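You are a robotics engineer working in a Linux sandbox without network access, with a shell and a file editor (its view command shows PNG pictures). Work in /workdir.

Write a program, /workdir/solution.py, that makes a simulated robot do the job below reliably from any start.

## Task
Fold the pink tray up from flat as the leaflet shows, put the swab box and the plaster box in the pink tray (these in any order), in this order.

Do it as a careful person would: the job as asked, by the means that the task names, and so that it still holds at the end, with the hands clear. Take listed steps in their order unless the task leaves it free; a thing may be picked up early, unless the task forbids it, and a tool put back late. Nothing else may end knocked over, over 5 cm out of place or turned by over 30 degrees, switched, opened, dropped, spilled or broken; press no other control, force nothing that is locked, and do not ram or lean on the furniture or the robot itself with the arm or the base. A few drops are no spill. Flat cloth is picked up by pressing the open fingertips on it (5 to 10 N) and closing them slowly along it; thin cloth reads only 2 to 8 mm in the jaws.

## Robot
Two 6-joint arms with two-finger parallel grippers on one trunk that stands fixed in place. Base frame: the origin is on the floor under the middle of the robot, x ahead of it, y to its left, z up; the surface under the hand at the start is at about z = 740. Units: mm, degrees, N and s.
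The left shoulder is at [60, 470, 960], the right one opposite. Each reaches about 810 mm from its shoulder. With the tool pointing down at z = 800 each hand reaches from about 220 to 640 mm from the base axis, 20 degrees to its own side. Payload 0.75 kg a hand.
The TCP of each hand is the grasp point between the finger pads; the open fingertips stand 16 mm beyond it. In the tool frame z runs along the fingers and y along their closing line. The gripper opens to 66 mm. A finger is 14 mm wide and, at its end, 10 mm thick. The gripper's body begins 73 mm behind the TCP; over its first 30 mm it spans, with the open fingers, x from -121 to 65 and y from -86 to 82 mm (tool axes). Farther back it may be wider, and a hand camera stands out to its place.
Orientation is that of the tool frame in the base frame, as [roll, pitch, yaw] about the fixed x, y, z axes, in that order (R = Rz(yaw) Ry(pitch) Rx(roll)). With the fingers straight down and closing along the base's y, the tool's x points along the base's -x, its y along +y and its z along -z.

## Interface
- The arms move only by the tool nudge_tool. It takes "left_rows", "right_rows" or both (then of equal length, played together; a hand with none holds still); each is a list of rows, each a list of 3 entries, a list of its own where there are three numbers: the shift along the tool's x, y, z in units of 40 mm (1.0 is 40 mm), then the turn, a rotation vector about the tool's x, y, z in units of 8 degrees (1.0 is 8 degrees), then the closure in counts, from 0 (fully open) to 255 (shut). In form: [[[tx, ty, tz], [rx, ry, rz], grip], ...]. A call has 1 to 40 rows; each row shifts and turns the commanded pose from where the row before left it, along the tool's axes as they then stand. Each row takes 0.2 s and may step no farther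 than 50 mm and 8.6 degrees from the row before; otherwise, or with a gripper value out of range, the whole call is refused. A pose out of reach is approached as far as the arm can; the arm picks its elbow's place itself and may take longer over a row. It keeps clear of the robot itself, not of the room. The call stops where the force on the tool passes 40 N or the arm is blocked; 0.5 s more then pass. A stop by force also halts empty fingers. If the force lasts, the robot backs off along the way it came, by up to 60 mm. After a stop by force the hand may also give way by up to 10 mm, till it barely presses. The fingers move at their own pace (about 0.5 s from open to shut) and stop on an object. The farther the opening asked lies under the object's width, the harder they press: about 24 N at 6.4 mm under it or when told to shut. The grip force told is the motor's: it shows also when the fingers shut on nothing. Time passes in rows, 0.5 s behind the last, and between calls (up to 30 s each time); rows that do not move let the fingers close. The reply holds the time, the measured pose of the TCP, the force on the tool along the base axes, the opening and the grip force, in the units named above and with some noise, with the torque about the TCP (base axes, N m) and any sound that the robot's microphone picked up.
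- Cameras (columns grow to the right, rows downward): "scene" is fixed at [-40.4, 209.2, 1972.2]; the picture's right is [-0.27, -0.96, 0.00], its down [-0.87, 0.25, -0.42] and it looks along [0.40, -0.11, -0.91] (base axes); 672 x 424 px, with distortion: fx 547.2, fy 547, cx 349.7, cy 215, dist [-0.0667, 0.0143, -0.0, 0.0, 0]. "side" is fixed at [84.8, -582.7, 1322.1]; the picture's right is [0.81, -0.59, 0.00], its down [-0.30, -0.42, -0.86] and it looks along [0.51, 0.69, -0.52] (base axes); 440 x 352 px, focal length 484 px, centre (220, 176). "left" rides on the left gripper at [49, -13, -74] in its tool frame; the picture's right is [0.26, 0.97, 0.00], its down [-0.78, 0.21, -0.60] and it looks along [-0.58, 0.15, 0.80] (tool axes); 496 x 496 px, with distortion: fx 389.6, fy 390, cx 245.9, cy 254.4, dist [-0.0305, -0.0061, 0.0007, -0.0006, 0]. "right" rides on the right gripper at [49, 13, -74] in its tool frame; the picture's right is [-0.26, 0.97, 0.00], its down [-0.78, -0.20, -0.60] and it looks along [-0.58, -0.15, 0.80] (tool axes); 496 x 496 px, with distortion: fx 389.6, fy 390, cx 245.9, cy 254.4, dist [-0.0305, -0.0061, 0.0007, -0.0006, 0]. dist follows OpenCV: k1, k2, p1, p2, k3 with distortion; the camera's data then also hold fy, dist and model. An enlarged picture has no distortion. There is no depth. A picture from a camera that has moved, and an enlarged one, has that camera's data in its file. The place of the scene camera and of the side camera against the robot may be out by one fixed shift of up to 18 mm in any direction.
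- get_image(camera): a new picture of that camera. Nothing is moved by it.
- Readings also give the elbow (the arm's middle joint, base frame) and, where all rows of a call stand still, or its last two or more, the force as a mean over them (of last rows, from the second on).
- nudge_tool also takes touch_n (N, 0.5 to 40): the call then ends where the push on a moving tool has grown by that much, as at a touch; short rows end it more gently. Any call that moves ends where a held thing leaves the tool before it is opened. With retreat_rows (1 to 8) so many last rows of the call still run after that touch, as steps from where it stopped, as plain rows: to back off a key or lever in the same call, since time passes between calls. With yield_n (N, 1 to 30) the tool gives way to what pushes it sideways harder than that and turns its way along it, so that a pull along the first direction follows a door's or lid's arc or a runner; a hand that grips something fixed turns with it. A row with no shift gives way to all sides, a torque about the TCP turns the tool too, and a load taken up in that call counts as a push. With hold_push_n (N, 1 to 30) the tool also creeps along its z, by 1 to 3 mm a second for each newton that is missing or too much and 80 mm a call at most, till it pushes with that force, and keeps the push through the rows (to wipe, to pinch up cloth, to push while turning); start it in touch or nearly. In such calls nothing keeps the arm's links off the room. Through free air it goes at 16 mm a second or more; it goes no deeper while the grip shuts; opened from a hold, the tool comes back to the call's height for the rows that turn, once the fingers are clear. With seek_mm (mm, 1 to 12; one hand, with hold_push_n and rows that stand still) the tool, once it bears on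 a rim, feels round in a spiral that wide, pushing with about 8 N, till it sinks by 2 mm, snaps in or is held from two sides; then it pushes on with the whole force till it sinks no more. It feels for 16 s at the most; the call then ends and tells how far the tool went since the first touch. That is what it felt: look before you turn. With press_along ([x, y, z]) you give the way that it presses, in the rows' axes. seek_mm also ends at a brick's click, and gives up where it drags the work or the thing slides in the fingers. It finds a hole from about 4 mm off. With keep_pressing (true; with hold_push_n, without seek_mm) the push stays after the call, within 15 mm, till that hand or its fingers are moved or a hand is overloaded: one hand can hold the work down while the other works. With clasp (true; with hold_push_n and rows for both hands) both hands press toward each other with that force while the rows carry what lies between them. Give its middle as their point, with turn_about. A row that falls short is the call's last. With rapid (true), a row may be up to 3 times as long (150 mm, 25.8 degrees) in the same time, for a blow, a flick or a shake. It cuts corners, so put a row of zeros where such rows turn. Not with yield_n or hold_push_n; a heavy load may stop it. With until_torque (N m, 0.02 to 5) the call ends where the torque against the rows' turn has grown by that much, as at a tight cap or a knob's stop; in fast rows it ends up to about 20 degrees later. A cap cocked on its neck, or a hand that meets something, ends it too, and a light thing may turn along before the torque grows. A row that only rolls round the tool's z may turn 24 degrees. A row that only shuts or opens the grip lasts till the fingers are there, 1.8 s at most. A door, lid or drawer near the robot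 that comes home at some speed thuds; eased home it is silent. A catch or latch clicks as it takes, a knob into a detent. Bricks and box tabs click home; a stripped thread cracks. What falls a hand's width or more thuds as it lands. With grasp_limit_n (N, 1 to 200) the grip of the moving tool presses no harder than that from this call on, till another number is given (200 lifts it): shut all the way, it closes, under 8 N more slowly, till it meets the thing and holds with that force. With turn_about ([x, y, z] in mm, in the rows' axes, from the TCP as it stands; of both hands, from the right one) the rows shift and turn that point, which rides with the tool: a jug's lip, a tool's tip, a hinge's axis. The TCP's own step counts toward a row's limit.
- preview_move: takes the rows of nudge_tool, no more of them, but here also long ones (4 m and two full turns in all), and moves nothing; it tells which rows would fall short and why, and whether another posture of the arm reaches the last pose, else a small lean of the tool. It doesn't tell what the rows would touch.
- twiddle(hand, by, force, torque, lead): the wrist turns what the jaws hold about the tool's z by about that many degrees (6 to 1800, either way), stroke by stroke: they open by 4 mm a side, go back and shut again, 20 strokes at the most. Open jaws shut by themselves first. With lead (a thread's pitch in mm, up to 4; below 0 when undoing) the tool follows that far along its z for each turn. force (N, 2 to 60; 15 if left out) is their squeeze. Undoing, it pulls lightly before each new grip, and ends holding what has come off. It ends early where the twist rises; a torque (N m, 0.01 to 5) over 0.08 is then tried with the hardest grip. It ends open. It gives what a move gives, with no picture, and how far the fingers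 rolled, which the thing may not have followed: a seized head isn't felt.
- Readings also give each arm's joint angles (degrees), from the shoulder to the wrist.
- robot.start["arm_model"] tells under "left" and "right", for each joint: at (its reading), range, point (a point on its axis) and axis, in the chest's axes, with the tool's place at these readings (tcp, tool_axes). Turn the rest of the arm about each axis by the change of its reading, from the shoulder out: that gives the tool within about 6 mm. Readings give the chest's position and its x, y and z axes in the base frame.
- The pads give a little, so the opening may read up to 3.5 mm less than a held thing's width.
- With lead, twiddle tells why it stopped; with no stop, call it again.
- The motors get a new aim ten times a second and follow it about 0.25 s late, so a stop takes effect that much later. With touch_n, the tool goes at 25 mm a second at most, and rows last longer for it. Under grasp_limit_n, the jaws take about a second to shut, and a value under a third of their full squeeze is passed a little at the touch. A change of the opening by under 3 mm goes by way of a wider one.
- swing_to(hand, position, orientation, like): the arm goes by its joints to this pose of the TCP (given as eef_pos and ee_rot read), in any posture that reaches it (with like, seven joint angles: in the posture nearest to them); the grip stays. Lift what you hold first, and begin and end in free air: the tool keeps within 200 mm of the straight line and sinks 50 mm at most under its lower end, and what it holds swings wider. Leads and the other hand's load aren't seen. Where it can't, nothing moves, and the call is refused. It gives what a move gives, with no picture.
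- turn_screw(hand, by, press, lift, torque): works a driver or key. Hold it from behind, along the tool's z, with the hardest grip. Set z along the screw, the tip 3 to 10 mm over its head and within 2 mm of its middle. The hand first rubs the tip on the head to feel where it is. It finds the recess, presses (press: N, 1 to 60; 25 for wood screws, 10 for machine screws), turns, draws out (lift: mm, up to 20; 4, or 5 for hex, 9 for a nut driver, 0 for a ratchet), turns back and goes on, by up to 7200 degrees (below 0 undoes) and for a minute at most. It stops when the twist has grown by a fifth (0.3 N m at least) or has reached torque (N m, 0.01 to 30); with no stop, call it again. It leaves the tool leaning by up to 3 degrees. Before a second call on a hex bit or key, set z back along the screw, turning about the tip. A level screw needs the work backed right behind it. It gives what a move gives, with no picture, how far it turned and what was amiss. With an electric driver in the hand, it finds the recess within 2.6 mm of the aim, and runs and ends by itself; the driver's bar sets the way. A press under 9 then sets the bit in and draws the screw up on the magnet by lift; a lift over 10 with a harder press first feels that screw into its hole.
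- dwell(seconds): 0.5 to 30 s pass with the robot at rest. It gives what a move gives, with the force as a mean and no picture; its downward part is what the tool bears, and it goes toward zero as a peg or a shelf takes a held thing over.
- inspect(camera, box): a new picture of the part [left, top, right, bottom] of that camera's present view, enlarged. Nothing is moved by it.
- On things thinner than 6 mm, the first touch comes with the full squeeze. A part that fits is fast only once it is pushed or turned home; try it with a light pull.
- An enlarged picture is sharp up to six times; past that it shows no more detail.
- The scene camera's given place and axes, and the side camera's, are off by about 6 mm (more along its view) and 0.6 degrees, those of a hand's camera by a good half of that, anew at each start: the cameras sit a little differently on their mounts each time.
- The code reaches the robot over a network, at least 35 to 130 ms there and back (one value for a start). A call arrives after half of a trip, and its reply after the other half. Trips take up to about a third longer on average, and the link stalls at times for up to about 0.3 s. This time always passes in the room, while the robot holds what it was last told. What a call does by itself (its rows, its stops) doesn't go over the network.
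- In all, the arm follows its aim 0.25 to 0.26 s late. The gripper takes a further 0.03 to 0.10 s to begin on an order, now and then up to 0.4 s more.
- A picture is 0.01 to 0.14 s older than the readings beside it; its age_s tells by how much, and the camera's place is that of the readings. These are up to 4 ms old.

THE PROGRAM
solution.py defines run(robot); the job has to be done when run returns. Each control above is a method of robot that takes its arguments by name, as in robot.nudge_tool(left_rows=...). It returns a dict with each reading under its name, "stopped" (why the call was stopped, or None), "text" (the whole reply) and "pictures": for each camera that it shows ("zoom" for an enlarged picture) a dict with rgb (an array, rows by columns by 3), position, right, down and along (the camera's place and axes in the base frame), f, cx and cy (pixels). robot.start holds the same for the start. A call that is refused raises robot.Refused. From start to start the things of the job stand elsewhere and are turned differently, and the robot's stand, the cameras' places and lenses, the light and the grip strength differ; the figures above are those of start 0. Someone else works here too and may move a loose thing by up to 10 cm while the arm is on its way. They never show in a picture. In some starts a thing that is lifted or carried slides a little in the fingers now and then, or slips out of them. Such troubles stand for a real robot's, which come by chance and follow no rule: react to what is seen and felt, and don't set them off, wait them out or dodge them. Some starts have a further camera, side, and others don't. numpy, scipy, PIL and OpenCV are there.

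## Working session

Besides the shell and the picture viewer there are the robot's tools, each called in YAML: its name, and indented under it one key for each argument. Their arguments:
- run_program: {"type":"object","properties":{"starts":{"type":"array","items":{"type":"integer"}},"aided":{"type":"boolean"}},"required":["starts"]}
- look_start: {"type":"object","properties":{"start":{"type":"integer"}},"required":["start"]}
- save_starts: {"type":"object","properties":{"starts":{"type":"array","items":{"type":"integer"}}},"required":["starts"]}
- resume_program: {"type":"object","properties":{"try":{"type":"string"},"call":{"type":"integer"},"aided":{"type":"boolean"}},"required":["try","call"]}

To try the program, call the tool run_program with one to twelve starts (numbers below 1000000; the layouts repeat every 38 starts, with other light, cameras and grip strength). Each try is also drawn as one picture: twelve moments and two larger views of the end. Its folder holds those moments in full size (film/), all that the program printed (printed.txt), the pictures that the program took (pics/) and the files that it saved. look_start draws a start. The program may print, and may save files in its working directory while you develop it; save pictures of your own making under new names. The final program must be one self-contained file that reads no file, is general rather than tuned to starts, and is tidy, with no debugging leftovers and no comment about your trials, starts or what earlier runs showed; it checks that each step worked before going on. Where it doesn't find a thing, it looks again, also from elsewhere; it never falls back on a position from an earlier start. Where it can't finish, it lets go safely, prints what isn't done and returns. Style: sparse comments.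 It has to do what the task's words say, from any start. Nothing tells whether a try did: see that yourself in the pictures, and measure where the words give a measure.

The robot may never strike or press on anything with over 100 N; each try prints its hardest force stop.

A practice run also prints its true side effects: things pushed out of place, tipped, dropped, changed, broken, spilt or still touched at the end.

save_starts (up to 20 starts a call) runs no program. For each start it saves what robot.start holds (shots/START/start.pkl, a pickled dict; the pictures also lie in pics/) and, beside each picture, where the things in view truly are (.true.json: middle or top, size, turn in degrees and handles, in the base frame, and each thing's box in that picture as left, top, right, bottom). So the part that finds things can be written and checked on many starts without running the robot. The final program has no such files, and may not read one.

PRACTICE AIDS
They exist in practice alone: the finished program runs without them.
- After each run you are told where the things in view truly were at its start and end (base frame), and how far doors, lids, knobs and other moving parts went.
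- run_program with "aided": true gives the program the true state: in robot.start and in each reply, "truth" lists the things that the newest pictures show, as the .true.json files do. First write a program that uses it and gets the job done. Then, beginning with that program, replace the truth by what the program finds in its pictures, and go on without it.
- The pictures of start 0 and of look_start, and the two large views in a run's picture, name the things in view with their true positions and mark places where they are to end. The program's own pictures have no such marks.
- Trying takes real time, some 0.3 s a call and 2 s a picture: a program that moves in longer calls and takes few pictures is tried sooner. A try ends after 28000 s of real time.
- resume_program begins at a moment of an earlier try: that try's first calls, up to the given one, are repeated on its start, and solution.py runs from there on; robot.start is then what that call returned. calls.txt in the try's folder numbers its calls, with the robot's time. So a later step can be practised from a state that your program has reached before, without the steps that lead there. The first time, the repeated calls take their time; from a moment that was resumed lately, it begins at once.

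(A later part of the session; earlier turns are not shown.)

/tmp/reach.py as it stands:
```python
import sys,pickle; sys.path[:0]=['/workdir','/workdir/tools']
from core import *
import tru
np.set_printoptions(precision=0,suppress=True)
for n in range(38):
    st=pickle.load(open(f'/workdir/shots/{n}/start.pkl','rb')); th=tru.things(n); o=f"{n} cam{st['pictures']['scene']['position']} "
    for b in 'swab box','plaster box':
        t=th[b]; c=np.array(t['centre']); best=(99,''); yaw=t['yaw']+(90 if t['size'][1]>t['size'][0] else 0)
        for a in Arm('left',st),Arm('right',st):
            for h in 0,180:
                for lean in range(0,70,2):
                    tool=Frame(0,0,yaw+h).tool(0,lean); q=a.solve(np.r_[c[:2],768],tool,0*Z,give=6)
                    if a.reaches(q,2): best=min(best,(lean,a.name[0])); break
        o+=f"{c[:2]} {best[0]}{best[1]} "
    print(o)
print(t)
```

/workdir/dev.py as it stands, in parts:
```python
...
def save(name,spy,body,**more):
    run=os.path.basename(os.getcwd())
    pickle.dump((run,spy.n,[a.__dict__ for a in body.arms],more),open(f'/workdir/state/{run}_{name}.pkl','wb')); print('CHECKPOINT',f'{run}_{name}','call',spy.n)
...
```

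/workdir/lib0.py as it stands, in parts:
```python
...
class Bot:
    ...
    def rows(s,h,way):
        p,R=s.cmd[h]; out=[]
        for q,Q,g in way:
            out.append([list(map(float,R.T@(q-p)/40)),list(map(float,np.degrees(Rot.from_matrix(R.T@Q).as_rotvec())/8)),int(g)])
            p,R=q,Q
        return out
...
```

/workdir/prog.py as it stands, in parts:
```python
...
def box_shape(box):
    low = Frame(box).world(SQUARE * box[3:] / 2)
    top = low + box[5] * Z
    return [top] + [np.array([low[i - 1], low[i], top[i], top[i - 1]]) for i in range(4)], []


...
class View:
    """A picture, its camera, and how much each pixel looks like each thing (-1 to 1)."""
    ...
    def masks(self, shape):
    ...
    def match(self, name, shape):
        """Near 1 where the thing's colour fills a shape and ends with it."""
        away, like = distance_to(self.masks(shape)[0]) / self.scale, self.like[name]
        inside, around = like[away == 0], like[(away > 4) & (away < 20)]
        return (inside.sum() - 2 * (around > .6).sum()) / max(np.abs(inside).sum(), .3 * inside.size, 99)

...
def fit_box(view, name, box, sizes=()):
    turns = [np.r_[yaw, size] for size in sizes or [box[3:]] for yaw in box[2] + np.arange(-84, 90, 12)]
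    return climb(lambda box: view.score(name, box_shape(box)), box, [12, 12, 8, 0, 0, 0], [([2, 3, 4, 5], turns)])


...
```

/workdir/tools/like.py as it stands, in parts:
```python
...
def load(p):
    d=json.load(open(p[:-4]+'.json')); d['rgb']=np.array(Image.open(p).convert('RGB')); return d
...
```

```bash
cd /workdir && for s in 6 10 12 28 114 153; do echo "== $s"; n=$(grep -E "lift_wall \w+ 1 " runs/059_start$s/log.txt | head -1 | cut -d- -f1); awk -v n=$n '$1>n && $1<=n+7' runs/059_start$s/calls.log | cut -c1-150; done; grep -h FLAP runs/058_start*/log.txt | head -30
```

```text
== 6
173 hold:849 l[-9 12 7] e[1 5 -0] F[-6 -4 -16] w0 | [395 -35 -86] [0 83 0 0 -33 -33 0 1 0 0 0 0]
174 lift_edge:861 r[15 126 79] e[2 -1 -4] F[-4 6 1] w0 | [394 -34 -86] [0 83 0 0 -33 -33 0 1 0 0 0 0]
175 lift_edge:865 r[11 127 4] e[-1 2 3] F[-4 1 -16] w0 | [394 -34 -86] [0 83 0 0 -33 -33 0 1 0 0 0 0]
176 lift_edge:871 l[-10 12 7] e[-0 5 -0] F[-3 3 -18] w0 r[9 120 4] e[-3 2 0] F[3 -8 -3] w0 | [394 -34 -86] [0 83 0 0 -33 -33 0 1 0 0 0 0]
177 lift_edge:876 r[11 113 16] e[-2 -1 -7] F[7 -16 2] w0 | [392 -34 -87] [15 83 0 0 -32 -33 0 0 0 1 0 0]
178 lift_edge:876 r[11 93 44] e[-2 3 -3] F[5 -9 -0] w0 | [392 -34 -88] [58 83 0 0 -32 -33 0 0 0 1 0 0]
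179 lift_edge:878 r[11 88 47] e[-1 3 -2] F[6 -8 -0] w0 | [392 -34 -88] [64 83 0 0 -32 -33 0 0 0 1 0 0]
== 10
136 hold:849 r[9 10 7] e[-1 3 0] F[4 -4 -17] w0 | [395 90 -94] [83 1 -34 -34 0 1 0 -0 0 0 1 0]
137 lift_edge:861 l[-14 123 78] e[-2 -3 -5] F[3 5 -0] w0 | [395 90 -94] [83 0 -34 -34 0 1 0 -0 0 0 1 0]
138 lift_edge:865 l[-12 126 3] e[1 1 2] F[3 -0 -13] w0 | [395 90 -93] [83 0 -33 -34 0 1 0 -0 0 0 1 0]
139 lift_edge:871 l[-10 119 4] e[2 1 0] F[0 -8 -2] w0 r[10 10 7] e[-0 3 0] F[4 2 -19] w0 | [394 90 -93] [83 0 -33 -33 0 1 0 -0 0 0 1 0]
140 lift_edge:876 l[-9 113 17] e[3 -1 -5] F[-6 -12 3] w0 | [394 90 -93] [83 18 -33 -33 0 1 0 -0 0 0 1 0]
141 lift_edge:876 l[-10 91 45] e[3 1 -2] F[-6 -8 0] w0 | [394 90 -93] [83 63 -33 -33 0 1 0 -0 0 0 1 0]
142 lift_edge:878 l[-10 87 47] e[3 2 -2] F[-6 -8 0] w0 | [394 90 -93] [83 69 -33 -33 0 1 0 -0 0 0 1 0]
== 12
134 hold:849 r[9 9 8] e[-0 3 1] F[3 -1 -16] w0 | [383 39 -92] [83 0 -34 -34 0 0 0 0 0 0 0 0]
135 lift_edge:861 l[-15 123 76] e[-3 -4 -6] F[4 6 -1] w0 | [383 39 -92] [83 0 -34 -34 0 0 0 0 0 0 0 0]
136 lift_edge:865 l[-11 126 4] e[1 2 3] F[4 3 -12] w0 | [383 39 -92] [83 0 -34 -34 0 0 0 0 0 0 0 0]
137 lift_edge:871 l[-10 118 4] e[3 0 0] F[-1 -8 -2] w0 r[9 9 8] e[-0 3 1] F[3 3 -16] w0 | [383 39 -92] [83 0 -34 -34 0 0 0 0 0 0 0 0]
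138 lift_edge:876 l[-11 114 17] e[1 -0 -6] F[-8 -16 2] w0 | [382 39 -91] [83 17 -34 -34 0 0 0 0 0 0 0 0]
139 lift_edge:876 l[-12 93 44] e[1 3 -3] F[-5 -9 -0] w0 | [382 39 -91] [83 60 -34 -34 0 0 0 0 0 0 0 0]
140 lift_edge:878 l[-11 89 46] e[1 4 -3] F[-5 -9 -1] w0 | [382 39 -91] [83 66 -34 -34 0 0 0 0 0 0 0 0]
== 28
165 hold:849 l[-9 8 7] e[1 1 1] F[-6 -2 -15] w0 | [381 -28 -85] [82 0 -29 -30 0 0 0 0 0 0 -0 -0]
166 lift_edge:861 r[16 125 78] e[3 -2 -4] F[-5 8 -1] w0 | [381 -28 -85] [82 0 -29 -29 0 0 0 0 0 0 -0 -0]
167 lift_edge:865 r[12 126 5] e[-1 2 4] F[-6 5 -14] w0 | [381 -28 -85] [82 0 -29 -29 0 0 0 0 0 0 -0 -0]
168 lift_edge:871 l[-9 8 7] e[1 1 0] F[-5 5 -17] w0 r[11 120 5] e[-2 2 0] F[-0 -8 -2] w0 | [381 -27 -85] [82 0 -29 -29 0 0 0 0 0 0 -0 -0]
169 lift_edge:876 r[12 113 16] e[-0 -1 -8] F[5 -13 2] w0 | [379 -27 -86] [82 14 -29 -29 1 0 1 0 0 0 -0 -0]
170 lift_edge:876 r[12 93 44] e[-1 3 -4] F[5 -10 -1] w0 | [379 -27 -86] [82 56 -30 -29 1 0 1 0 0 0 -0 -0]
171 lift_edge:878 r[12 88 47] e[-1 3 -3] F[5 -9 -1] w0 | [379 -27 -86] [82 64 -30 -29 1 0 1 0 0 0 -0 -0]
== 114
142 hold:849 r[8 10 8] e[-2 4 1] F[3 -1 -14] w0 | [396 26 -95] [83 0 -33 -33 0 0 0 -0 -0 0 1 0]
143 lift_edge:861 l[-12 125 78] e[0 -2 -4] F[4 8 -0] w0 | [396 26 -95] [83 0 -33 -33 0 0 0 -0 -0 0 1 0]
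144 lift_edge:865 l[-11 124 4] e[1 -0 2] F[-1 -5 -5] w0 | [396 26 -95] [83 0 -33 -33 0 0 0 -0 -0 0 1 0]
145 lift_edge:871 l[-10 119 4] e[3 1 0] F[-2 -11 -1] w0 r[9 10 7] e[-1 4 1] F[2 3 -17] w0 | [396 25 -95] [83 0 -33 -33 0 0 0 -0 -0 0 1 0]
146 lift_edge:876 l[-12 113 16] e[0 -1 -7] F[-8 -16 3] w0 | [394 25 -93] [83 15 -32 -33 0 0 0 -0 -0 1 1 -0]
147 lift_edge:876 l[-13 92 45] e[-0 2 -2] F[-7 -11 -1] w0 | [394 25 -93] [83 60 -32 -33 0 0 0 -0 -0 1 1 -0]
148 lift_edge:878 l[-13 88 47] e[-0 2 -2] F[-6 -9 -1] w0 | [394 25 -93] [83 66 -32 -33 0 0 0 -0 -0 1 1 -0]
== 153
212 hold:849 l[-10 10 7] e[-0 4 0] F[-7 -5 -18] w0 | [393 -22 -84] [83 0 -33 -33 0 1 0 0 0 0 1 0]
213 lift_edge:861 r[15 125 76] e[3 -2 -7] F[-5 7 0] w0 | [393 -22 -84] [83 0 -33 -33 0 1 0 0 0 0 1 0]
214 lift_edge:865 r[11 125 4] e[-1 1 3] F[-1 -3 -6] w0 | [393 -22 -84] [83 0 -33 -33 0 1 0 0 0 0 1 0]
215 lift_edge:871 l[-11 10 7] e[-1 4 0] F[-3 4 -17] w0 r[9 117 5] e[-4 -1 0] F[-2 -2 1] w0 | [393 -22 -84] [83 0 -33 -33 0 1 0 0 0 0 1 0]
216 lift_edge:876 r[11 112 17] e[-1 -2 -6] F[8 -16 2] w0 | [391 -22 -85] [83 17 -33 -33 0 0 1 0 0 0 1 0]
217 lift_edge:876 r[11 93 43] e[-1 3 -4] F[5 -9 -1] w0 | [391 -22 -85] [83 58 -33 -33 0 0 1 0 0 0 1 0]
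218 lift_edge:878 r[11 88 46] e[-1 3 -3] F[6 -8 -0] w0 | [391 -22 -85] [83 64 -33 -33 0 0 1 0 0 0 1 0]
    FLAP 214 [52 64 11] true [53 64 10] d[1.9 -4.1]
    FLAP 250 [55 58 11] true [58 56 11] d[1.8 3.5]
    FLAP 238 [55 59 11] true [57 58 12] d[2.6 -2.4]
    FLAP 277 [52 62 11] true [50 62 14] d[2.8 3.8]
    FLAP 249 [52 62 11] true [55 57 13] d[2.1 -1.5]
    FLAP 288 [52 66 11] true [56 28 48] d[0.8 -3.5]
    FLAP 313 [32 79 11] true [17 49 46] d[4.0 -5.7]
    FLAP 344 [32 74 11] true [20 49 51] d[3.5 -5.2]
    FLAP 375 [32 74 11] true [15 49 52] d[1.4 -5.6]
    FLAP 408 [47 68 11] true [44 38 47] d[0.6 -3.0]
    FLAP 439 [32 79 11] true [15 36 72] d[3.4 -5.3]
    FLAP 470 [32 79 11] true [17 36 73] d[2.2 -5.6]
    FLAP 501 [32 79 11] true [16 36 73] d[3.7 -3.4]
    FLAP 532 [32 79 11] true [17 36 73] d[2.5 -3.8]
    FLAP 563 [32 79 11] true [17 36 74] d[2.4 -4.3]
    FLAP 353 [55 54 11] true [62 53 8] d[1.3 -0.8]
    FLAP 392 [52 64 11] true [53 29 48] d[-1.2 -1.7]
    FLAP 209 [52 59 11] true [53 59 10] d[1.2 -1.4]
    FLAP 256 [55 56 11] true [56 56 11] d[0.8 3.0]
    FLAP 193 [47 66 11] true [49 67 10] d[3.1 -1.4]
    FLAP 233 [52 61 11] true [55 59 10] d[1.0 1.9]
```

```bash
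cd /workdir && head -40 runs/059_start153/log.txt | cut -c1-210; awk '$1>=23 && $1<=42' runs/059_start153/calls.log | cut -c1-230; ls runs/059_start153 runs/059_start153/pics | head -60
```

```text
    see [352 67 -70] d[-6.8 -3.0 0.1] true[0 -0 0 0 0 0 0 0 0 0 0 0]  m0.98 
    see [352 67 -70] d[-6.8 -3.0 0.1] true[0 -0 0 0 0 0 0 0 0 0 0 0]  m0.99 
  cal left 3 off[-0.0 -0.1 0.4 -1.0 2.3 -0.7] sag[-0.03 0.02 0.03 0.16] bp[3.4 1.9 0.8] mp[4.4 -0.3 -0.6]
    see [352 67 -70] d[-6.8 -3.0 0.1] true[0 -0 0 0 0 0 0 0 0 0 0 0]  m0.99 
  cal right 3 off[0.1 0.0 0.2 0.1 0.6 -0.9] sag[0.02 0.01 -0.06 -0.15] bp[-2.0 -3.5 0.5] mp[-4.1 1.4 0.7]
    boxes [525 1 -9 54 86 36] m0.97 d[-0 -0 0] z758 t0 [553 -170 3 54 86 36] m1.00 d[0 -1 -1] z758 t0
bench [383 -31 -90] right shift [-1 -1 5]
    hover d[0.0 -3.5 0.6] m1.00
slide_box: the fingers do not feel what they should press on
  TEXT 35 stopped in row 18 (right hand): the arm was blocked (hand on the other arm); the commanded pose is now the measured one stopped in row 18 (right hand): the arm was blocked (hand on the other arm); the
Backing off: a move was cut short (stopped in row 18 (right hand): the arm was blocked (hand on the other arm); the commanded pose is now the measured one)
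  TEXT 36 stopped in row 9 (right hand): the arm was blocked (hand on the other arm); the commanded pose is now the measured one stopped in row 9 (right hand): the arm was blocked (hand on the other arm); the c
Backing off: a move was cut short (stopped in row 9 (right hand): the arm was blocked (hand on the other arm); the commanded pose is now the measured one)
23-38 t94 slide_box swab box left  [555 31 -9 54 86 36] 1 FAILED 
    see [352 65 -70] d[-6.8 -2.6 0.1] true[0 0 0 0 0 0 0 -0 -0 0 -0 -0]  m0.99 
    boxes [525 1 -9 54 86 36] m0.97 d[-0 -0 0] z758 t0 [553 -170 4 54 86 36] m1.00 d[1 -1 -0] z758 t0
    hover d[0.0 -3.3 0.7] m1.00
slide_box: the fingers do not feel what they should press on
  TEXT 54 stopped in row 18 (right hand): the arm was blocked (hand on the other arm); the commanded pose is now the measured one stopped in row 18 (right hand): the arm was blocked (hand on the other arm); the
Backing off: a move was cut short (stopped in row 18 (right hand): the arm was blocked (hand on the other arm); the commanded pose is now the measured one)
  TEXT 55 stopped in row 9 (right hand): the arm was blocked (hand on the other arm); the commanded pose is now the measured one stopped in row 9 (right hand): the arm was blocked (hand on the other arm); the c
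Backing off: a move was cut short (stopped in row 9 (right hand): the arm was blocked (hand on the other arm); the commanded pose is now the measured one)
42-57 t146 slide_box swab box left  [555 31 -9 54 86 36] 1 FAILED 
    see [351 63 -70] d[-7.2 -3.2 0.1] true[0 0 0 0 0 0 0 -0 -0 0 -0 -0]  m0.99 
    boxes [525 1 -9 54 86 36] m0.97 d[0 0 0] z758 t0 [553 -170 4 54 86 36] m1.00 d[1 -1 -0] z758 t0
    hover d[0.0 -3.6 0.1] m1.00
slide_box: the fingers do not feel what they should press on
  TEXT 73 stopped in row 18 (right hand): the arm was blocked (hand on the other arm); the commanded pose is now the measured one stopped in row 18 (right hand): the arm was blocked (hand on the other arm); the
Backing off: a move was cut short (stopped in row 18 (right hand): the arm was blocked (hand on the other arm); the commanded pose is now the measured one)
  TEXT 74 stopped in row 9 (right hand): the arm was blocked (hand on the other arm); the commanded pose is now the measured one stopped in row 9 (right hand): the arm was blocked (hand on the other arm); the c
Backing off: a move was cut short (stopped in row 9 (right hand): the arm was blocked (hand on the other arm); the commanded pose is now the measured one)
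61-76 t200 slide_box swab box left  [555 31 -9 54 86 36] 1 FAILED 
    see [351 62 -71] d[-7.6 -2.3 -0.2] true[0 0 0 0 -0 0 0 -0 -0 0 -0 -0]  m0.99 
    boxes [524 1 -10 54 86 36] m0.97 d[0 -1 -1] z758 t0 [553 -170 4 54 86 36] m1.00 d[1 -1 -0] z758 t0
    hover d[0.7 -3.1 1.4] m1.00
80-98 t243 slide_box swab box left  [554 31 -10 54 86 36] 1  
    see [351 59 -71] d[-6.9 -3.0 0.1] true[0 0 0 0 -0 0 0 -0 -0 0 -0 -0]  m0.99 
    boxes [538 8 -10 54 86 36] m0.97 d[0 -0 -1] z758 t0 [553 -170 3 54 86 36] m0.99 d[0 -1 -1] z758 t0
    hover d[0.3 -3.6 1.1] m1.00
103-117 t282 slide_box swab box left  [548 38 -10 54 86 36] 0  
24 hold:849 r[63 -29 3] e[1 -0 -3] F[2 -3 -14] w0 | [361 71 -70] [0 0 0 0 0 0 0 0 0 0 -0 -0] [532 4 758 171 0] [559 -166 758 4 0]
25 from_hand:611 l[106 136 90] e[-1 3 -3] F[-1 -3 -2] w66 | [361 71 -70] [0 0 0 0 0 0 0 -0 0 0 -0 -0] [532 4 758 171 0] [559 -166 758 4 0]
27 slide_box:1087 l[138 140 74] e[5 6 31] F[15 3 -22] w0 | [361 71 -70] [0 0 0 0 0 0 0 -0 0 0 -0 -0] [532 4 758 171 0] [559 -166 758 4 0]
28 press:798 l[129 139 79] e[-5 5 5] F[13 3 -5] w0 | [361 71 -70] [0 0 0 0 0 0 0 -0 0 0 -0 -0] [532 4 758 171 0] [559 -166 758 4 0]
29 press:798 l[129 139 83] e[-4 5 4] F[11 3 -2] w0 | [361 71 -70] [0 0 0 0 0 0 0 -0 0 0 -0 -0] [532 4 758 171 0] [559 -166 758 4 0]
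30 press:798 l[129 139 84] e[-4 5 2] F[7 1 -3] w0 | [361 71 -70] [0 -0 0 0 0 0 0 -0 0 0 -0 -0] [532 4 758 171 0] [559 -166 758 4 0]
31 press:798 l[128 139 84] e[-5 5 0] F[9 2 -3] w0 | [361 71 -70] [0 -0 0 0 0 0 0 -0 0 0 -0 -0] [532 4 758 171 0] [559 -166 758 4 0]
32 press:798 l[129 138 84] e[-5 5 1] F[8 1 -3] w0 | [361 71 -70] [0 -0 0 0 0 0 0 -0 0 0 -0 -0] [532 4 758 171 0] [559 -166 758 4 0]
33 press:798 l[129 138 84] e[-4 5 1] F[7 0 -2] w0 | [361 71 -70] [0 -0 0 0 0 0 0 -0 0 0 -0 -0] [532 4 758 171 0] [559 -166 758 4 0]
34 let_go:787 l[127 138 85] e[-2 -0 -5] F[3 1 1] w0 | [361 71 -70] [0 -0 0 0 0 0 0 -0 0 0 -0 -0] [532 4 758 171 0] [559 -166 758 4 0]
35 let_go:787 r[76 -47 20] e[0 0 0] F[-1 1 2] w0 | [359 68 -70] [0 0 0 0 0 0 0 -0 0 0 -0 -0] [532 4 758 171 0] [559 -166 758 4 0]
36 let_go:787 r[87 -62 33] e[0 0 0] F[2 -2 0] w0 | [359 68 -70] [0 0 0 0 0 0 0 -0 0 0 -0 -0] [532 4 758 171 0] [559 -166 758 4 0]
37 let_go:787 r[92 -71 71] e[5 -9 -19] F[-2 4 7] w0 | [359 68 -70] [0 0 0 0 0 0 0 -0 0 0 -0 -0] [532 4 758 171 0] [559 -166 758 4 0]
38 park:589 l[-335 48 168] e[1 -2 -2] F[-2 -2 0] w0 r[415 -225 173] e[-1 -2 3] F[0 -4 0] w0 | [359 68 -70] [0 0 0 0 0 0 0 -0 -0 0 -0 -0] [532 4 758 171 0] [559 -166 758 4 0]
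runs/059_start153:
calls.log
calls.txt
film
film.png
log.txt
pics
printed.txt
solution.py

runs/059_start153/pics:
000_left.json
000_left.png
000_right.json
000_right.png
000_scene.json
000_scene.png
000_side.json
000_side.png
002_scene.json
002_scene.png
003_zoom.json
003_zoom.png
004_zoom.json
004_zoom.png
006_left.json
006_left.png
009_left.json
009_left.png
011_left.json
011_left.png
014_zoom.json
014_zoom.png
017_right.json
017_right.png
019_right.json
019_right.png
022_right.json
022_right.png
025_zoom.json
025_zoom.png
026_scene.json
026_scene.png
027_zoom.json
027_zoom.png
028_zoom.json
028_zoom.png
033_left.json
033_left.png
050_zoom.json
050_zoom.png
051_scene.json
051_scene.png
052_zoom.json
052_zoom.png
053_zoom.json
053_zoom.png
058_left.json
058_left.png
075_zoom.json
```

```bash
cd /workdir && head -16 runs/059_start10/log.txt | cut -c1-210;  awk '$1>=23 && $1<=40' runs/059_start10/calls.log | cut -c1-230; cat tools/sim.py | head -120
```

```text
    see [396 123 -95] d[5.2 -5.9 0.1] true[0 -0 0 0 0 0 0 0 0 0 0 0]  m0.99 
    see [396 123 -95] d[5.3 -6.1 0.1] true[0 -0 0 0 0 0 0 0 0 0 0 0]  m0.99 
  cal left 3 off[0.6 0.0 0.1 -4.7 1.3 -0.4] sag[-0.05 -0.00 -0.00 0.11] bp[12.7 5.0 -0.3] mp[0.7 0.4 -0.2]
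    see [396 123 -95] d[5.3 -6.1 0.1] true[0 -0 0 0 0 0 0 0 0 0 0 0]  m0.99 
  cal right 3 off[-0.3 0.0 -0.5 1.2 0.2 1.5] sag[-0.05 0.01 0.04 0.33] bp[3.8 -7.6 -0.5] mp[0.5 -3.5 -1.0]
    boxes [556 209 11 54 86 36] m0.96 d[1 2 1] z758 t0 [550 67 67 54 86 36] m0.98 d[1 1 -0] z758 t0
bench [390 69 -90] left shift [0 0 0]
slide_box: the plaster box is not where it was
23-29 t76 slide_box plaster box left  [580 17 67 54 86 36] 1 FAILED 
    see [397 124 -95] d[5.4 -5.7 0.3] true[0 0 -0 0 0 0 0 0 0 0 -0 -0]  m0.99 
    boxes [556 209 11 54 86 36] m0.96 d[0 1 1] z758 t0 [550 67 67 54 86 36] m0.98 d[1 1 0] z758 t0
    hover d[0.0 0.0 0.0] m0.90
33-50 t120 slide_box plaster box left  [580 37 67 54 86 36] 1  
    see [398 126 -95] d[5.5 -5.6 0.4] true[0 0 -0 0 0 0 0 0 0 0 -0 -0]  m0.99 
    boxes [556 209 11 54 86 36] m0.96 d[0 1 1] z758 t0 [582 38 67 54 86 36] m0.99 d[1 1 0] z758 t0
55-73 t154 drag [390 69 -90]  
24 hold:849 r[61 -27 8] e[-1 2 2] F[2 -1 -14] w0 | [392 130 -96] [0 0 0 0 0 0 0 0 0 0 -0 -0] [550 213 758 10 0] [544 72 758 67 0]
25 from_hand:611 l[26 140 84] e[-2 0 -5] F[-1 -1 -1] w66 | [392 130 -96] [0 0 -0 0 0 0 0 0 0 0 -0 -0] [550 213 758 10 0] [544 72 758 67 0]
27 let_go:787 l[28 137 83] e[-0 -2 -7] F[-1 -1 -1] w66 | [391 130 -95] [0 0 -0 0 0 0 0 0 0 0 -0 -0] [550 213 758 10 0] [544 72 758 67 0]
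28 let_go:787 r[64 -28 78] e[3 -1 -12] F[0 -1 2] w0 | [392 130 -95] [0 0 -0 0 0 0 0 0 0 0 -0 -0] [550 213 758 10 0] [544 72 758 67 0]
29 park:589 l[-266 -136 171] e[0 -1 1] F[-0 -2 1] w66 r[528 -65 170] e[-3 -1 0] F[0 -4 1] w0 | [392 130 -95] [0 0 -0 0 0 0 0 0 0 0 -0 -0] [550 213 758 10 0] [544 72 758 67 0]
34 hold:849 r[61 -25 8] e[-1 4 3] F[5 -3 -18] w0 | [393 132 -96] [0 0 -0 0 0 0 0 0 0 0 -0 -0] [550 213 758 10 0] [545 72 758 67 0]
35 from_hand:611 l[30 142 88] e[-2 1 -3] F[-1 -2 -1] w66 | [393 132 -96] [0 0 -0 0 0 0 0 0 0 0 -0 -0] [550 213 758 10 0] [545 72 758 67 0]
37 slide_box:1087 l[41 156 42] e[-0 -0 -2] F[0 0 -2] w0 | [393 132 -96] [0 0 -0 0 0 0 0 0 0 0 -0 -0] [550 213 758 10 0] [545 72 758 67 0]
38 press:798 l[42 156 41] e[0 0 -0] F[1 -0 -8] w0 | [393 132 -96] [0 0 -0 0 0 0 0 0 0 0 -0 -0] [550 213 758 10 0] [545 72 758 67 0]
39 slide:820 l[42 157 41] e[-0 -0 -0] F[4 5 -8] w0 | [393 132 -96] [0 0 -0 0 0 0 0 0 0 0 -0 -0] [550 213 758 10 0] [546 72 758 67 0]
40 slide:820 l[42 158 41] e[-1 -1 0] F[5 7 -8] w0 | [393 132 -96] [0 0 -0 0 0 0 0 0 0 0 -0 -0] [550 213 758 10 0] [546 71 758 67 0]
"""mock robot with drawn pictures and scripted folding: checks code paths, reach and clearances. sim.py N [N..]"""
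import sys,os,pickle,runpy; sys.path[:0]=['/workdir','/workdir/tools']
import cv2; cv2.setNumThreads(1)
import prog,spy,tru
from prog import *
from scipy.spatial import cKDTree
def cloud(side):
    B=[((-25,25),(-65-side,65+side),(-103,-73)),((-121,0),(-27,27),(-130,-73)),((30,65),(-25,25),(-100,-70)),((-30,30),(-40,40),(-200,-100)),((-20,20),(-20-side*1.5,20+side*1.5),(-70,-35))]
    return np.concatenate([np.stack(np.meshgrid(*[np.linspace(*r,max(2,int((r[1]-r[0])/12)+1)) for r in b]),-1).reshape(-1,3) for b in B])
CL,CO=cloud(0),cloud(21)
def gap(P,b,z0=0):
    l=Frame(b).local(P)-[0,0,(b[5]+z0)/2]; return (np.abs(l)-np.r_[b[3:5],b[5]-z0]/2).max(1).min()
class Mock:
    Refused=RuntimeError
    def __init__(s,n):
        s.rng=np.random.default_rng(n); s.start=pickle.load(open(f'/workdir/shots/{n}/start.pkl','rb')); th={}
        for k in(n%38+76,n%38+38,n%38,n): th.update(tru.things(k))
        c,y=tru.frame(th); s.tray=np.r_[c,y,np.zeros(12)]; s.boxes={b:np.r_[th[b]['centre'][:2],th[b]['yaw'],54,86,36] for b in BOXES}
        P=[t['centre'] for k,t in th.items() if 'pack' in k and t['yaw']>0]
        bx,by=th['sale burst']['centre'][:2] if 'sale burst' in th else (max(P,key=lambda p:p[1])[0]+53,max(P,key=lambda p:p[1])[1]+745) if P else (530,325)
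        s.obst={'burst':(np.r_[bx,by,0,4,112,137],40,(200,170,20)),'stand':(np.r_[bx,by,0,30,30,20],0,(90,70,30)),'tile':(np.r_[bx-193,by+27,0,5,36,64],0,(200,200,200)),'pack':(np.r_[bx-53,by-795,4,44,184,72],0,(30,30,30))}
        s.foot=bx+143; s.err=s.rng.normal(0,1,3)*[12,12,8]; s.n=0; s.held={}
        s.P={h:Arm(h,s.start).read_pose for h in('left','right')}; s.now=dict(s.P); s.r={k:v for k,v in s.start.items() if k!='pictures'}; s.eff={h:Arm(h,s.start).q for h in s.P}
        s.mount={h:((s.start['pictures'][h]['position']-s.P[h][0])@s.P[h][1],s.P[h][1].T@np.stack([s.start['pictures'][h][k] for k in('right','down','along')],1)) for h in s.P}
        s.worst={}; s.name=''; s.heard=''
    def truth(s):
        T=[dict(name='pink tray',centre=[*s.tray[:2],741],yaw=s.tray[2],tilt=0)]+[dict(name='pink tray '+n,now=a) for n,a in zip(spy.N,s.tray[3:])]
        return T+[dict(name=n,centre=[*b[:2],758],yaw=b[2],tilt=0) for n,b in s.boxes.items()]
    def near(s,what,d):
        if d<s.worst.get(what,(999,))[0]: s.worst[what]=(d,s.name,s.n)
    def nudge_tool(s,**k):
        s.n+=1; r=dict(s.r); r['text']=s.heard; s.heard=''; n=max(len(k.get(h+'_rows',[])) for h in s.P); assert 1<=n<=40; r['time']=r['time']+.2*n+.6
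        for i in range(n):
            C={}
            for h in s.P:
                sh=np.array([60,470 if h=='left' else -470,960.]); w=r[h+'_width']
                if h+'_rows' in k:
                    t,o,g=k[h+'_rows'][i]; p,R=s.P[h]; assert np.linalg.norm(t)<=1.25 and np.linalg.norm(o)<=1.075; s.P[h]=(p+R@np.array(t)*40,R@turn(np.array(o)*8)); w=66*(1-g/255)
                    c=joints_for(s.P[h][0]-sh,s.P[h][1]); s.eff[h]=np.clip(s.eff[h],c-PLAY-DRAG,c+PLAY+DRAG)
                p,R=chain(s.eff[h])[2:]; p=p+sh; tip=p+R@corner(R); floor=741.6; T=Frame(s.tray).local(tip); side=1 if T[0]>0 else -1
                if w<3 and abs(abs(T[0])-88)<14 and abs(T[1])<60 and s.tray[FLAPS[side]].sum()>200: floor=788
                for name,b in s.boxes.items():
                    l=Frame(b).local(p+R@TIP)
                    if (abs(l[:2])<b[3:5]/2).all() and h not in s.held:
                        if w<3 and l[2]>15: floor=776
                        elif w<53<r[h+'_width'] and l[2]<30: s.held[h]=name
                if h in s.held:
                    s.boxes[s.held[h]][:3]=*(p+R@TIP)[:2],np.degrees(np.arctan2(R[1,1],R[0,1]))
                    if w>55: del s.held[h]
                    w=max(w,53.5)
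                f=max(0,floor-tip[2]); p=p+f*Z; s.now[h]=p,R; r[h+'_width']=w
                r[h+'_eef_pos']=p; r[h+'_ee_rot']=Rotation.from_matrix(R).as_euler('xyz',degrees=True); r[h+'_contact_force']=f*1.6*Z; r[h+'_ft_torque']=0*Z; C[h]=P=p+(CO if w>30 else CL)@R.T
                s.near('plate',np.maximum(P[:,0]-160,P[:,2]-833).min()); s.near('leaflet',((s.foot+(P[:,2]-740)*.727-P[:,0])*.81).min())
                for o,(b,z0,_) in s.obst.items(): s.near(o,gap(P,b,z0))
                for b in s.boxes.values():
                    if s.name not in('pack','slide_box'): s.near('box',gap(np.r_[P,p+np.array([(x,y*(w/2+8.5+(16-z)*.25),z) for x in(-7,7) for y in SIGNS for z in(16,0,-16)])@R.T],b))
                if s.name in('pack','slide_box') and s.tray[3]>45: s.near('tray',gap(P[:-60],np.r_[s.tray[:3],182,122,48]))
            s.near('hands',cKDTree(C['left']).query(C['right'],distance_upper_bound=80)[0].min())
        r['truth']=s.truth(); s.r=r; return r
    def draw(s,c,size,place):
        im=np.full((*size,3),45,np.uint8); A=np.stack([c[k] for k in('right','down','along')],1)
        def px(P):
            d=(np.array(P,float)-place)@A; o=[]
            for a,b in zip(d,np.roll(d,-1,0)):
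                if a[2]>20: o.append(a)
                if (a[2]>20)!=(b[2]>20): o.append(a+(b-a)*(20-a[2])/(b[2]-a[2]))
            d=np.array(o).reshape(-1,3); return np.round((d[:,:2]/d[:,2:]*c['f']+[c['cx'],c['cy']]).clip(-2e4,2e4)*16).astype(np.int32)
        def fill(P,col):
            q=px(P)
            if len(q): cv2.fillPoly(im,[q],col,cv2.LINE_AA,4)
        fill([(s.foot-423,-900,740),(s.foot-423,900,740),(900,900,740),(900,-900,740)],(125,100,66)); fill([(s.foot,-300,740),(s.foot,300,740),(s.foot+193,300,1005),(s.foot+193,-300,1005)],(170,170,170))
        for b,z0,col in s.obst.values():
            for F in box_shape(b)[0]: fill(np.maximum(F,[-1e3,-1e3,740+z0]),col)
        faces,cuts=tray_shape(s.tray)
        for F in faces: fill(F+.8*Z,(150,107,111))
        for u,v in itertools.product(SIGNS,SIGNS):
            if s.tray[FLAPS[u]].sum()<10: fill(Frame(s.tray).world(np.c_[SLOT*[u,v],[1.6]*5]),(125,100,66))
        for F in cuts:
            if F[0,2]>760:
                q=px(F)
                if len(q): cv2.polylines(im,[q[:len(F)]],False,(80,57,59),1,cv2.LINE_AA,4)
        for (n,b),col in zip(s.boxes.items(),((88,120,92),(165,110,58))):
            for F in box_shape(b)[0]: fill(F,col)
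        s.n+=1; return dict(c,rgb=im)
    def get_image(s,camera):
        c={k:v for k,v in s.start['pictures'][camera].items() if k not in('dist','fy')}; size=c['rgb'].shape[:2]; place=c['position']+s.err
        if camera!='scene':
            p,R=s.now[camera]; place=c['position']=p+R@s.mount[camera][0]; c['right'],c['down'],c['along']=(R@s.mount[camera][1]).T
        return dict(text='',stopped=None,truth=s.truth(),pictures={camera:s.draw(c,size,place)})
    def inspect(s,camera,box):
        c={k:v for k,v in s.start['pictures'][camera].items() if k not in('dist','fy')}; H,W=c['rgb'].shape[:2]; k=min(W/(box[2]-box[0]),H/(box[3]-box[1]))
        c.update(f=c['f']*k,cx=(c['cx']-box[0])*k,cy=(c['cy']-box[1])*k)
        return dict(text='',stopped=None,truth=s.truth(),pictures={'zoom':s.draw(c,(int((box[3]-box[1])*k),int((box[2]-box[0])*k)),c['position']+s.err)})
M=None
def script(name,effect):
    old=getattr(Hands,name)
    def new(h,*a):
        M.name=name; before=h.eyes.tray.copy(); boxes={n:b.copy() for n,b in h.eyes.boxes.items()}
        try: old(h,*a)
        finally: M.name='' if name!='slide_box' else name
        effect(M.tray,before,boxes,*a)
        if name not in('pack','slide_box','drag'): M.tray[0]+=1.2
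    new.__name__=name; setattr(Hands,name,new)
def put(a,i,v): a[i]=v
luck=lambda:M.rng.random()<.8
script('drag',lambda t,b,B,goal:put(t,slice(0,3),t[:3]+goal-b[:3]))
script('slide_box',lambda t,b,B,n,arm,tool,goal,*o:put(M.boxes[n],slice(0,2),M.boxes[n][:2]+goal[:2]-B[n][:2]))
script('lift_wall',lambda t,b,B,arm,end,p:luck() and put(t,WALLS[end],33))
script('fold_wall',lambda t,b,B,arm,end,o:put(t,[WALLS[end],EARS[end,1],EARS[end,-1]],(83,-30,-30)))
script('fold_ear',lambda t,b,B,arm,end,o:put(t,EARS[end,arm.side],90))
script('straighten',lambda *a:0); script('pack',lambda *a:0)
script('lift_flap',lambda t,b,B,arm,p:luck() and put(t,FLAPS[arm.side],(7,14,0)))
script('roll_flap',lambda t,b,B,arm:put(t,FLAPS[arm.side],(51,45,62)))
script('close_flap',lambda t,b,B,arm:put(t,FLAPS[arm.side],(90,86,94))); script('seat_tabs',lambda *a:setattr(M,'heard','heard: click, click'))
if __name__=='__main__':
    run=spy.wrap(vars(prog))
    for n in map(int,sys.argv[1:]):
        os.makedirs(f'/tmp/sim/{n}',exist_ok=True); os.chdir(f'/tmp/sim/{n}'); M=Mock(n); run(M); L=open('log.txt').read()
        print(n,*[l[:110] for l in L.split('\n') if l.startswith(('bench','Stopped','END')) or ': ' in l and 'TEXT' not in l],f"slides {L.count('slide_box')} drags {L.count(' drag ')}",*[f'{k} {d:.0f} {w}' for k,(d,w,c) in M.worst.items() if d<{'box':4,'plate':10}.get(k,12)],sep=' | ',flush=True)
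```

```bash
cd /workdir && ls runs/059_start10/pics | grep png | sed -n 14,26p | tr '\n' ' '; cat tools/mont.py; cat tools/like.py; cat tools/reach.py | head -40; cat tools/build.sh
```

```text
022_right.png 025_zoom.png 026_scene.png 027_zoom.png 028_zoom.png 032_left.png 038_zoom.png 039_scene.png 040_zoom.png 041_zoom.png 046_left.png 065_zoom.png 066_scene.png import sys,glob
from PIL import Image,ImageDraw
# mont.py out cols scale files...
out,cols,sc=sys.argv[1],int(sys.argv[2]),float(sys.argv[3])
fs=sys.argv[4:]
ims=[Image.open(f).convert('RGB') for f in fs]
ims=[i.resize((int(i.width*sc),int(i.height*sc)),Image.LANCZOS) for i in ims]
W=max(i.width for i in ims);H=max(i.height for i in ims)
M=Image.new('RGB',(W*cols,H*((len(ims)+cols-1)//cols)))
for k,(f,i) in enumerate(zip(fs,ims)):
    ImageDraw.Draw(i).text((3,3),f.split('/')[-1],fill=(255,255,0))
    M.paste(i,((k%cols)*W,(k//cols)*H))
M.save(out)
"""like.py out.png pic.png.. : picture and like maps"""
import sys,json,numpy as np,cv2
sys.path.insert(0,'/workdir'); import prog
from PIL import Image
def load(p):
    d=json.load(open(p[:-4]+'.json')); d['rgb']=np.array(Image.open(p).convert('RGB')); return d
if __name__=='__main__':
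    rows=[]
    for p in sys.argv[2:]:
        v=prog.View(load(p),[]); L=v.like
        m=np.stack([L['plaster box'],L['tray'],L['swab box']],2).clip(0,1)*255
        im=np.hstack([v.image,m]).clip(0,255).astype(np.uint8); rows.append(cv2.resize(im,(720,int(720*im.shape[0]/im.shape[1]))))
    Image.fromarray(np.vstack(rows)).save(sys.argv[1])
"""joint margins of each stroke over the bench area (ideal arm)"""
import sys,pickle; sys.path[:0]=['/workdir']
import prog; from prog import *
class R: start=pickle.load(open('/workdir/shots/0/start.pkl','rb')); Refused=RuntimeError
body=Body(R); eyes=Eyes(body); H=Hands(body,eyes); rec=[]
def add(self,q,opening=None,push=None):
    self.aim=q; self.opening=self.opening if opening is None else opening; self.push=self.push if push is None else np.array(push,float); self.plan.append((q,self.opening,self.push)); rec.append((self.name,q,sys._getframe(2).f_lineno))
Arm.add=add
def move(*a):
    for a in body.arms:
        a.plan=[]; a.q=a.aim; a.force=-a.push; a.width=max(a.opening,6)
    return True
eyes.flap_in_hand=lambda arm,a:np.r_[eyes.tray[:9],a,a]
body.move=H.move=move
def trial(tray,f):
    eyes.tray=np.array(tray,float)
    for a in body.arms: a.push=0*Z; l=Frame(LEVEL,a.side); a.aim=a.q=a.solve(l(400,285,170),l.tool(-90,4))
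    rec.clear()
    try: f(); eyes.park()
    except Trouble: pass
    m=[(min((q-LOWEST).min(),(HIGHEST-q).min()),n[0],np.minimum(q-LOWEST,HIGHEST-q).argmin(),q,l) for n,q,l in rec]
    return min(m,key=lambda t:t[0])
up=[83,83,-30,-30,-20,-20]; ins=[83,83,90,90,90,90]; z6=[0]*6
def S(y):
    L=body.on(-y); d={}
    for e in SIGNS:
        d[f'lift_wall{e}']=(z6+z6,lambda e=e:H.lift_wall(L,e,8)); d[f'fold_wall{e}']=([30,30,0,0,0,0]+z6,lambda e=e:H.fold_wall(L,e,178))
    for s in SIGNS:
        a=body.on(s)
        for e in SIGNS: d[f'ear{s}{e}']=(up+z6,lambda a=a,e=e:H.fold_ear(a,e,175))
        d[f'lift_flap{s}']=(ins+z6,lambda a=a:H.lift_flap(a,9)); d[f'roll{s}']=(ins+[7,12,0]*2,lambda a=a:H.roll_flap(a))
        d[f'open{s}']=(ins+[51,36,67]*2,lambda a=a:H.open_flap(a))
        d[f'seat{s}']=(ins+[90,86,94]*2,lambda a=a:H.seat_tabs(a,86,0,14))
    d['straighten']=(ins+z6,lambda:H.straighten(L))
    return d
if __name__=='__main__':
    for k in S(1):
        if sys.argv[1:] and not any(k.startswith(w) for w in sys.argv[1:]): continue
        row=[]
        for y in(-120,-70,-10,10,70,140):
#!/bin/bash
# build.sh -> prog.py ; build.sh dev -> solution.py wraps prog with logging ; build.sh final -> solution.py = prog.py
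cd /workdir; (cat src/a_core.py; echo; echo; cat src/b_see.py; echo; echo; cat src/c_work.py) > prog.py
[ "$1" = final ] && cp prog.py solution.py
[ "$1" = dev ] && (cat prog.py; echo; echo "import sys; sys.path.insert(0,'/workdir'); import spy; run=spy.wrap(globals())") > solution.py
true
```

```bash
cd /workdir && python tools/like.py view/a.png runs/059_start10/pics/032_left.png runs/059_start10/pics/046_left.png && python - <<'E'
import sys; sys.path[:0]=['/workdir','/workdir/tools']
import numpy as np, prog, like
from prog import *
for p in('032','046'):
    d=like.load(f'/workdir/runs/059_start10/pics/{p}_left.png')
    v=View(d,[]); b=np.array([544,72,67,54,86,36.])
    s=fit_box(v,'plaster box',b); print(s.round(1),v.match('plaster box',box_shape(s)))
E
```

```text
[537.   77.6  24.   54.   86.   36. ] 0.8156008667287563
[547.9  83.7   7.6  54.   86.   36. ] 0.677639974610018
```

View /workdir/view/a.png

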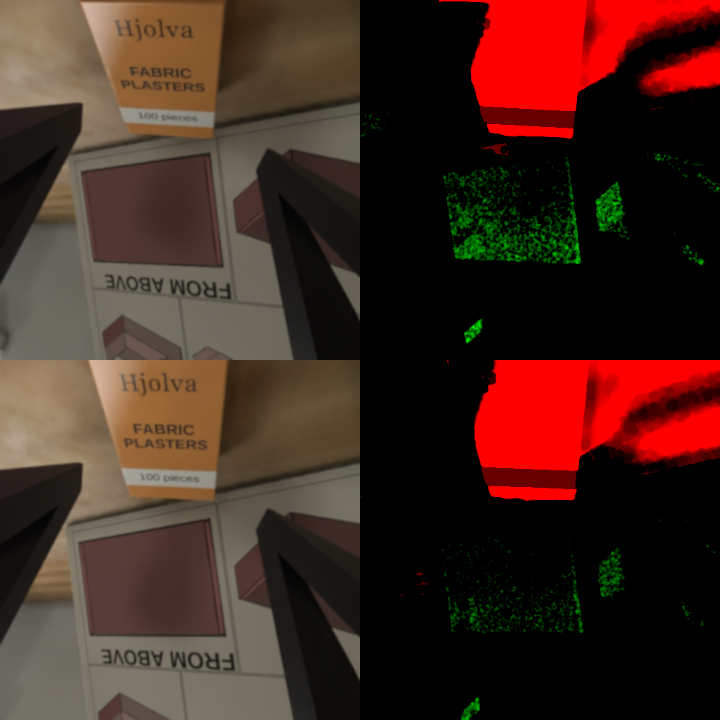

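```bash
cd /workdir && python - <<'E'
import sys; sys.path[:0]=['/workdir','/workdir/tools']
import numpy as np, prog, like
from prog import *
from PIL import Image
woods=[]; rows=[]
for p in('006','009','011','032','046'):
    try: d=like.load(f'/workdir/runs/059_start10/pics/{p}_left.png')
    except Exception as e: print(p,e); continue
    v=View(d,woods); print(p,woods[-1].round(2))
    if p>'02':
        b=np.array([544,72,67,54,86,36.])
        s=fit_box(v,'plaster box',b); print(s.round(1),v.match('plaster box',box_shape(s)))
        L=v.like; m=np.stack([L['plaster box'],v.masks(box_shape(s))[0]*.5,v.masks(box_shape(b))[0]*.5],2).clip(0,1)*255
        rows.append(cv2.resize(m.astype(np.uint8),(360,360)))
Image.fromarray(np.hstack(rows)).save('view/a.png')
E
ls runs/059_start10/pics | grep left.png | head -5
```

```text
006 [ 0.22 -0.4 ]
009 [ 0.23 -0.42]
011 [ 0.23 -0.43]
032 [ 0.19 -0.26]
[529.9  70.5  44.7  54.   86.   36. ] 0.8297919940362035
046 [ 0.17 -0.24]
[538.5  67.4  43.6  54.   86.   36. ] 0.8211402080324381
000_left.png
006_left.png
009_left.png
011_left.png
032_left.png
```

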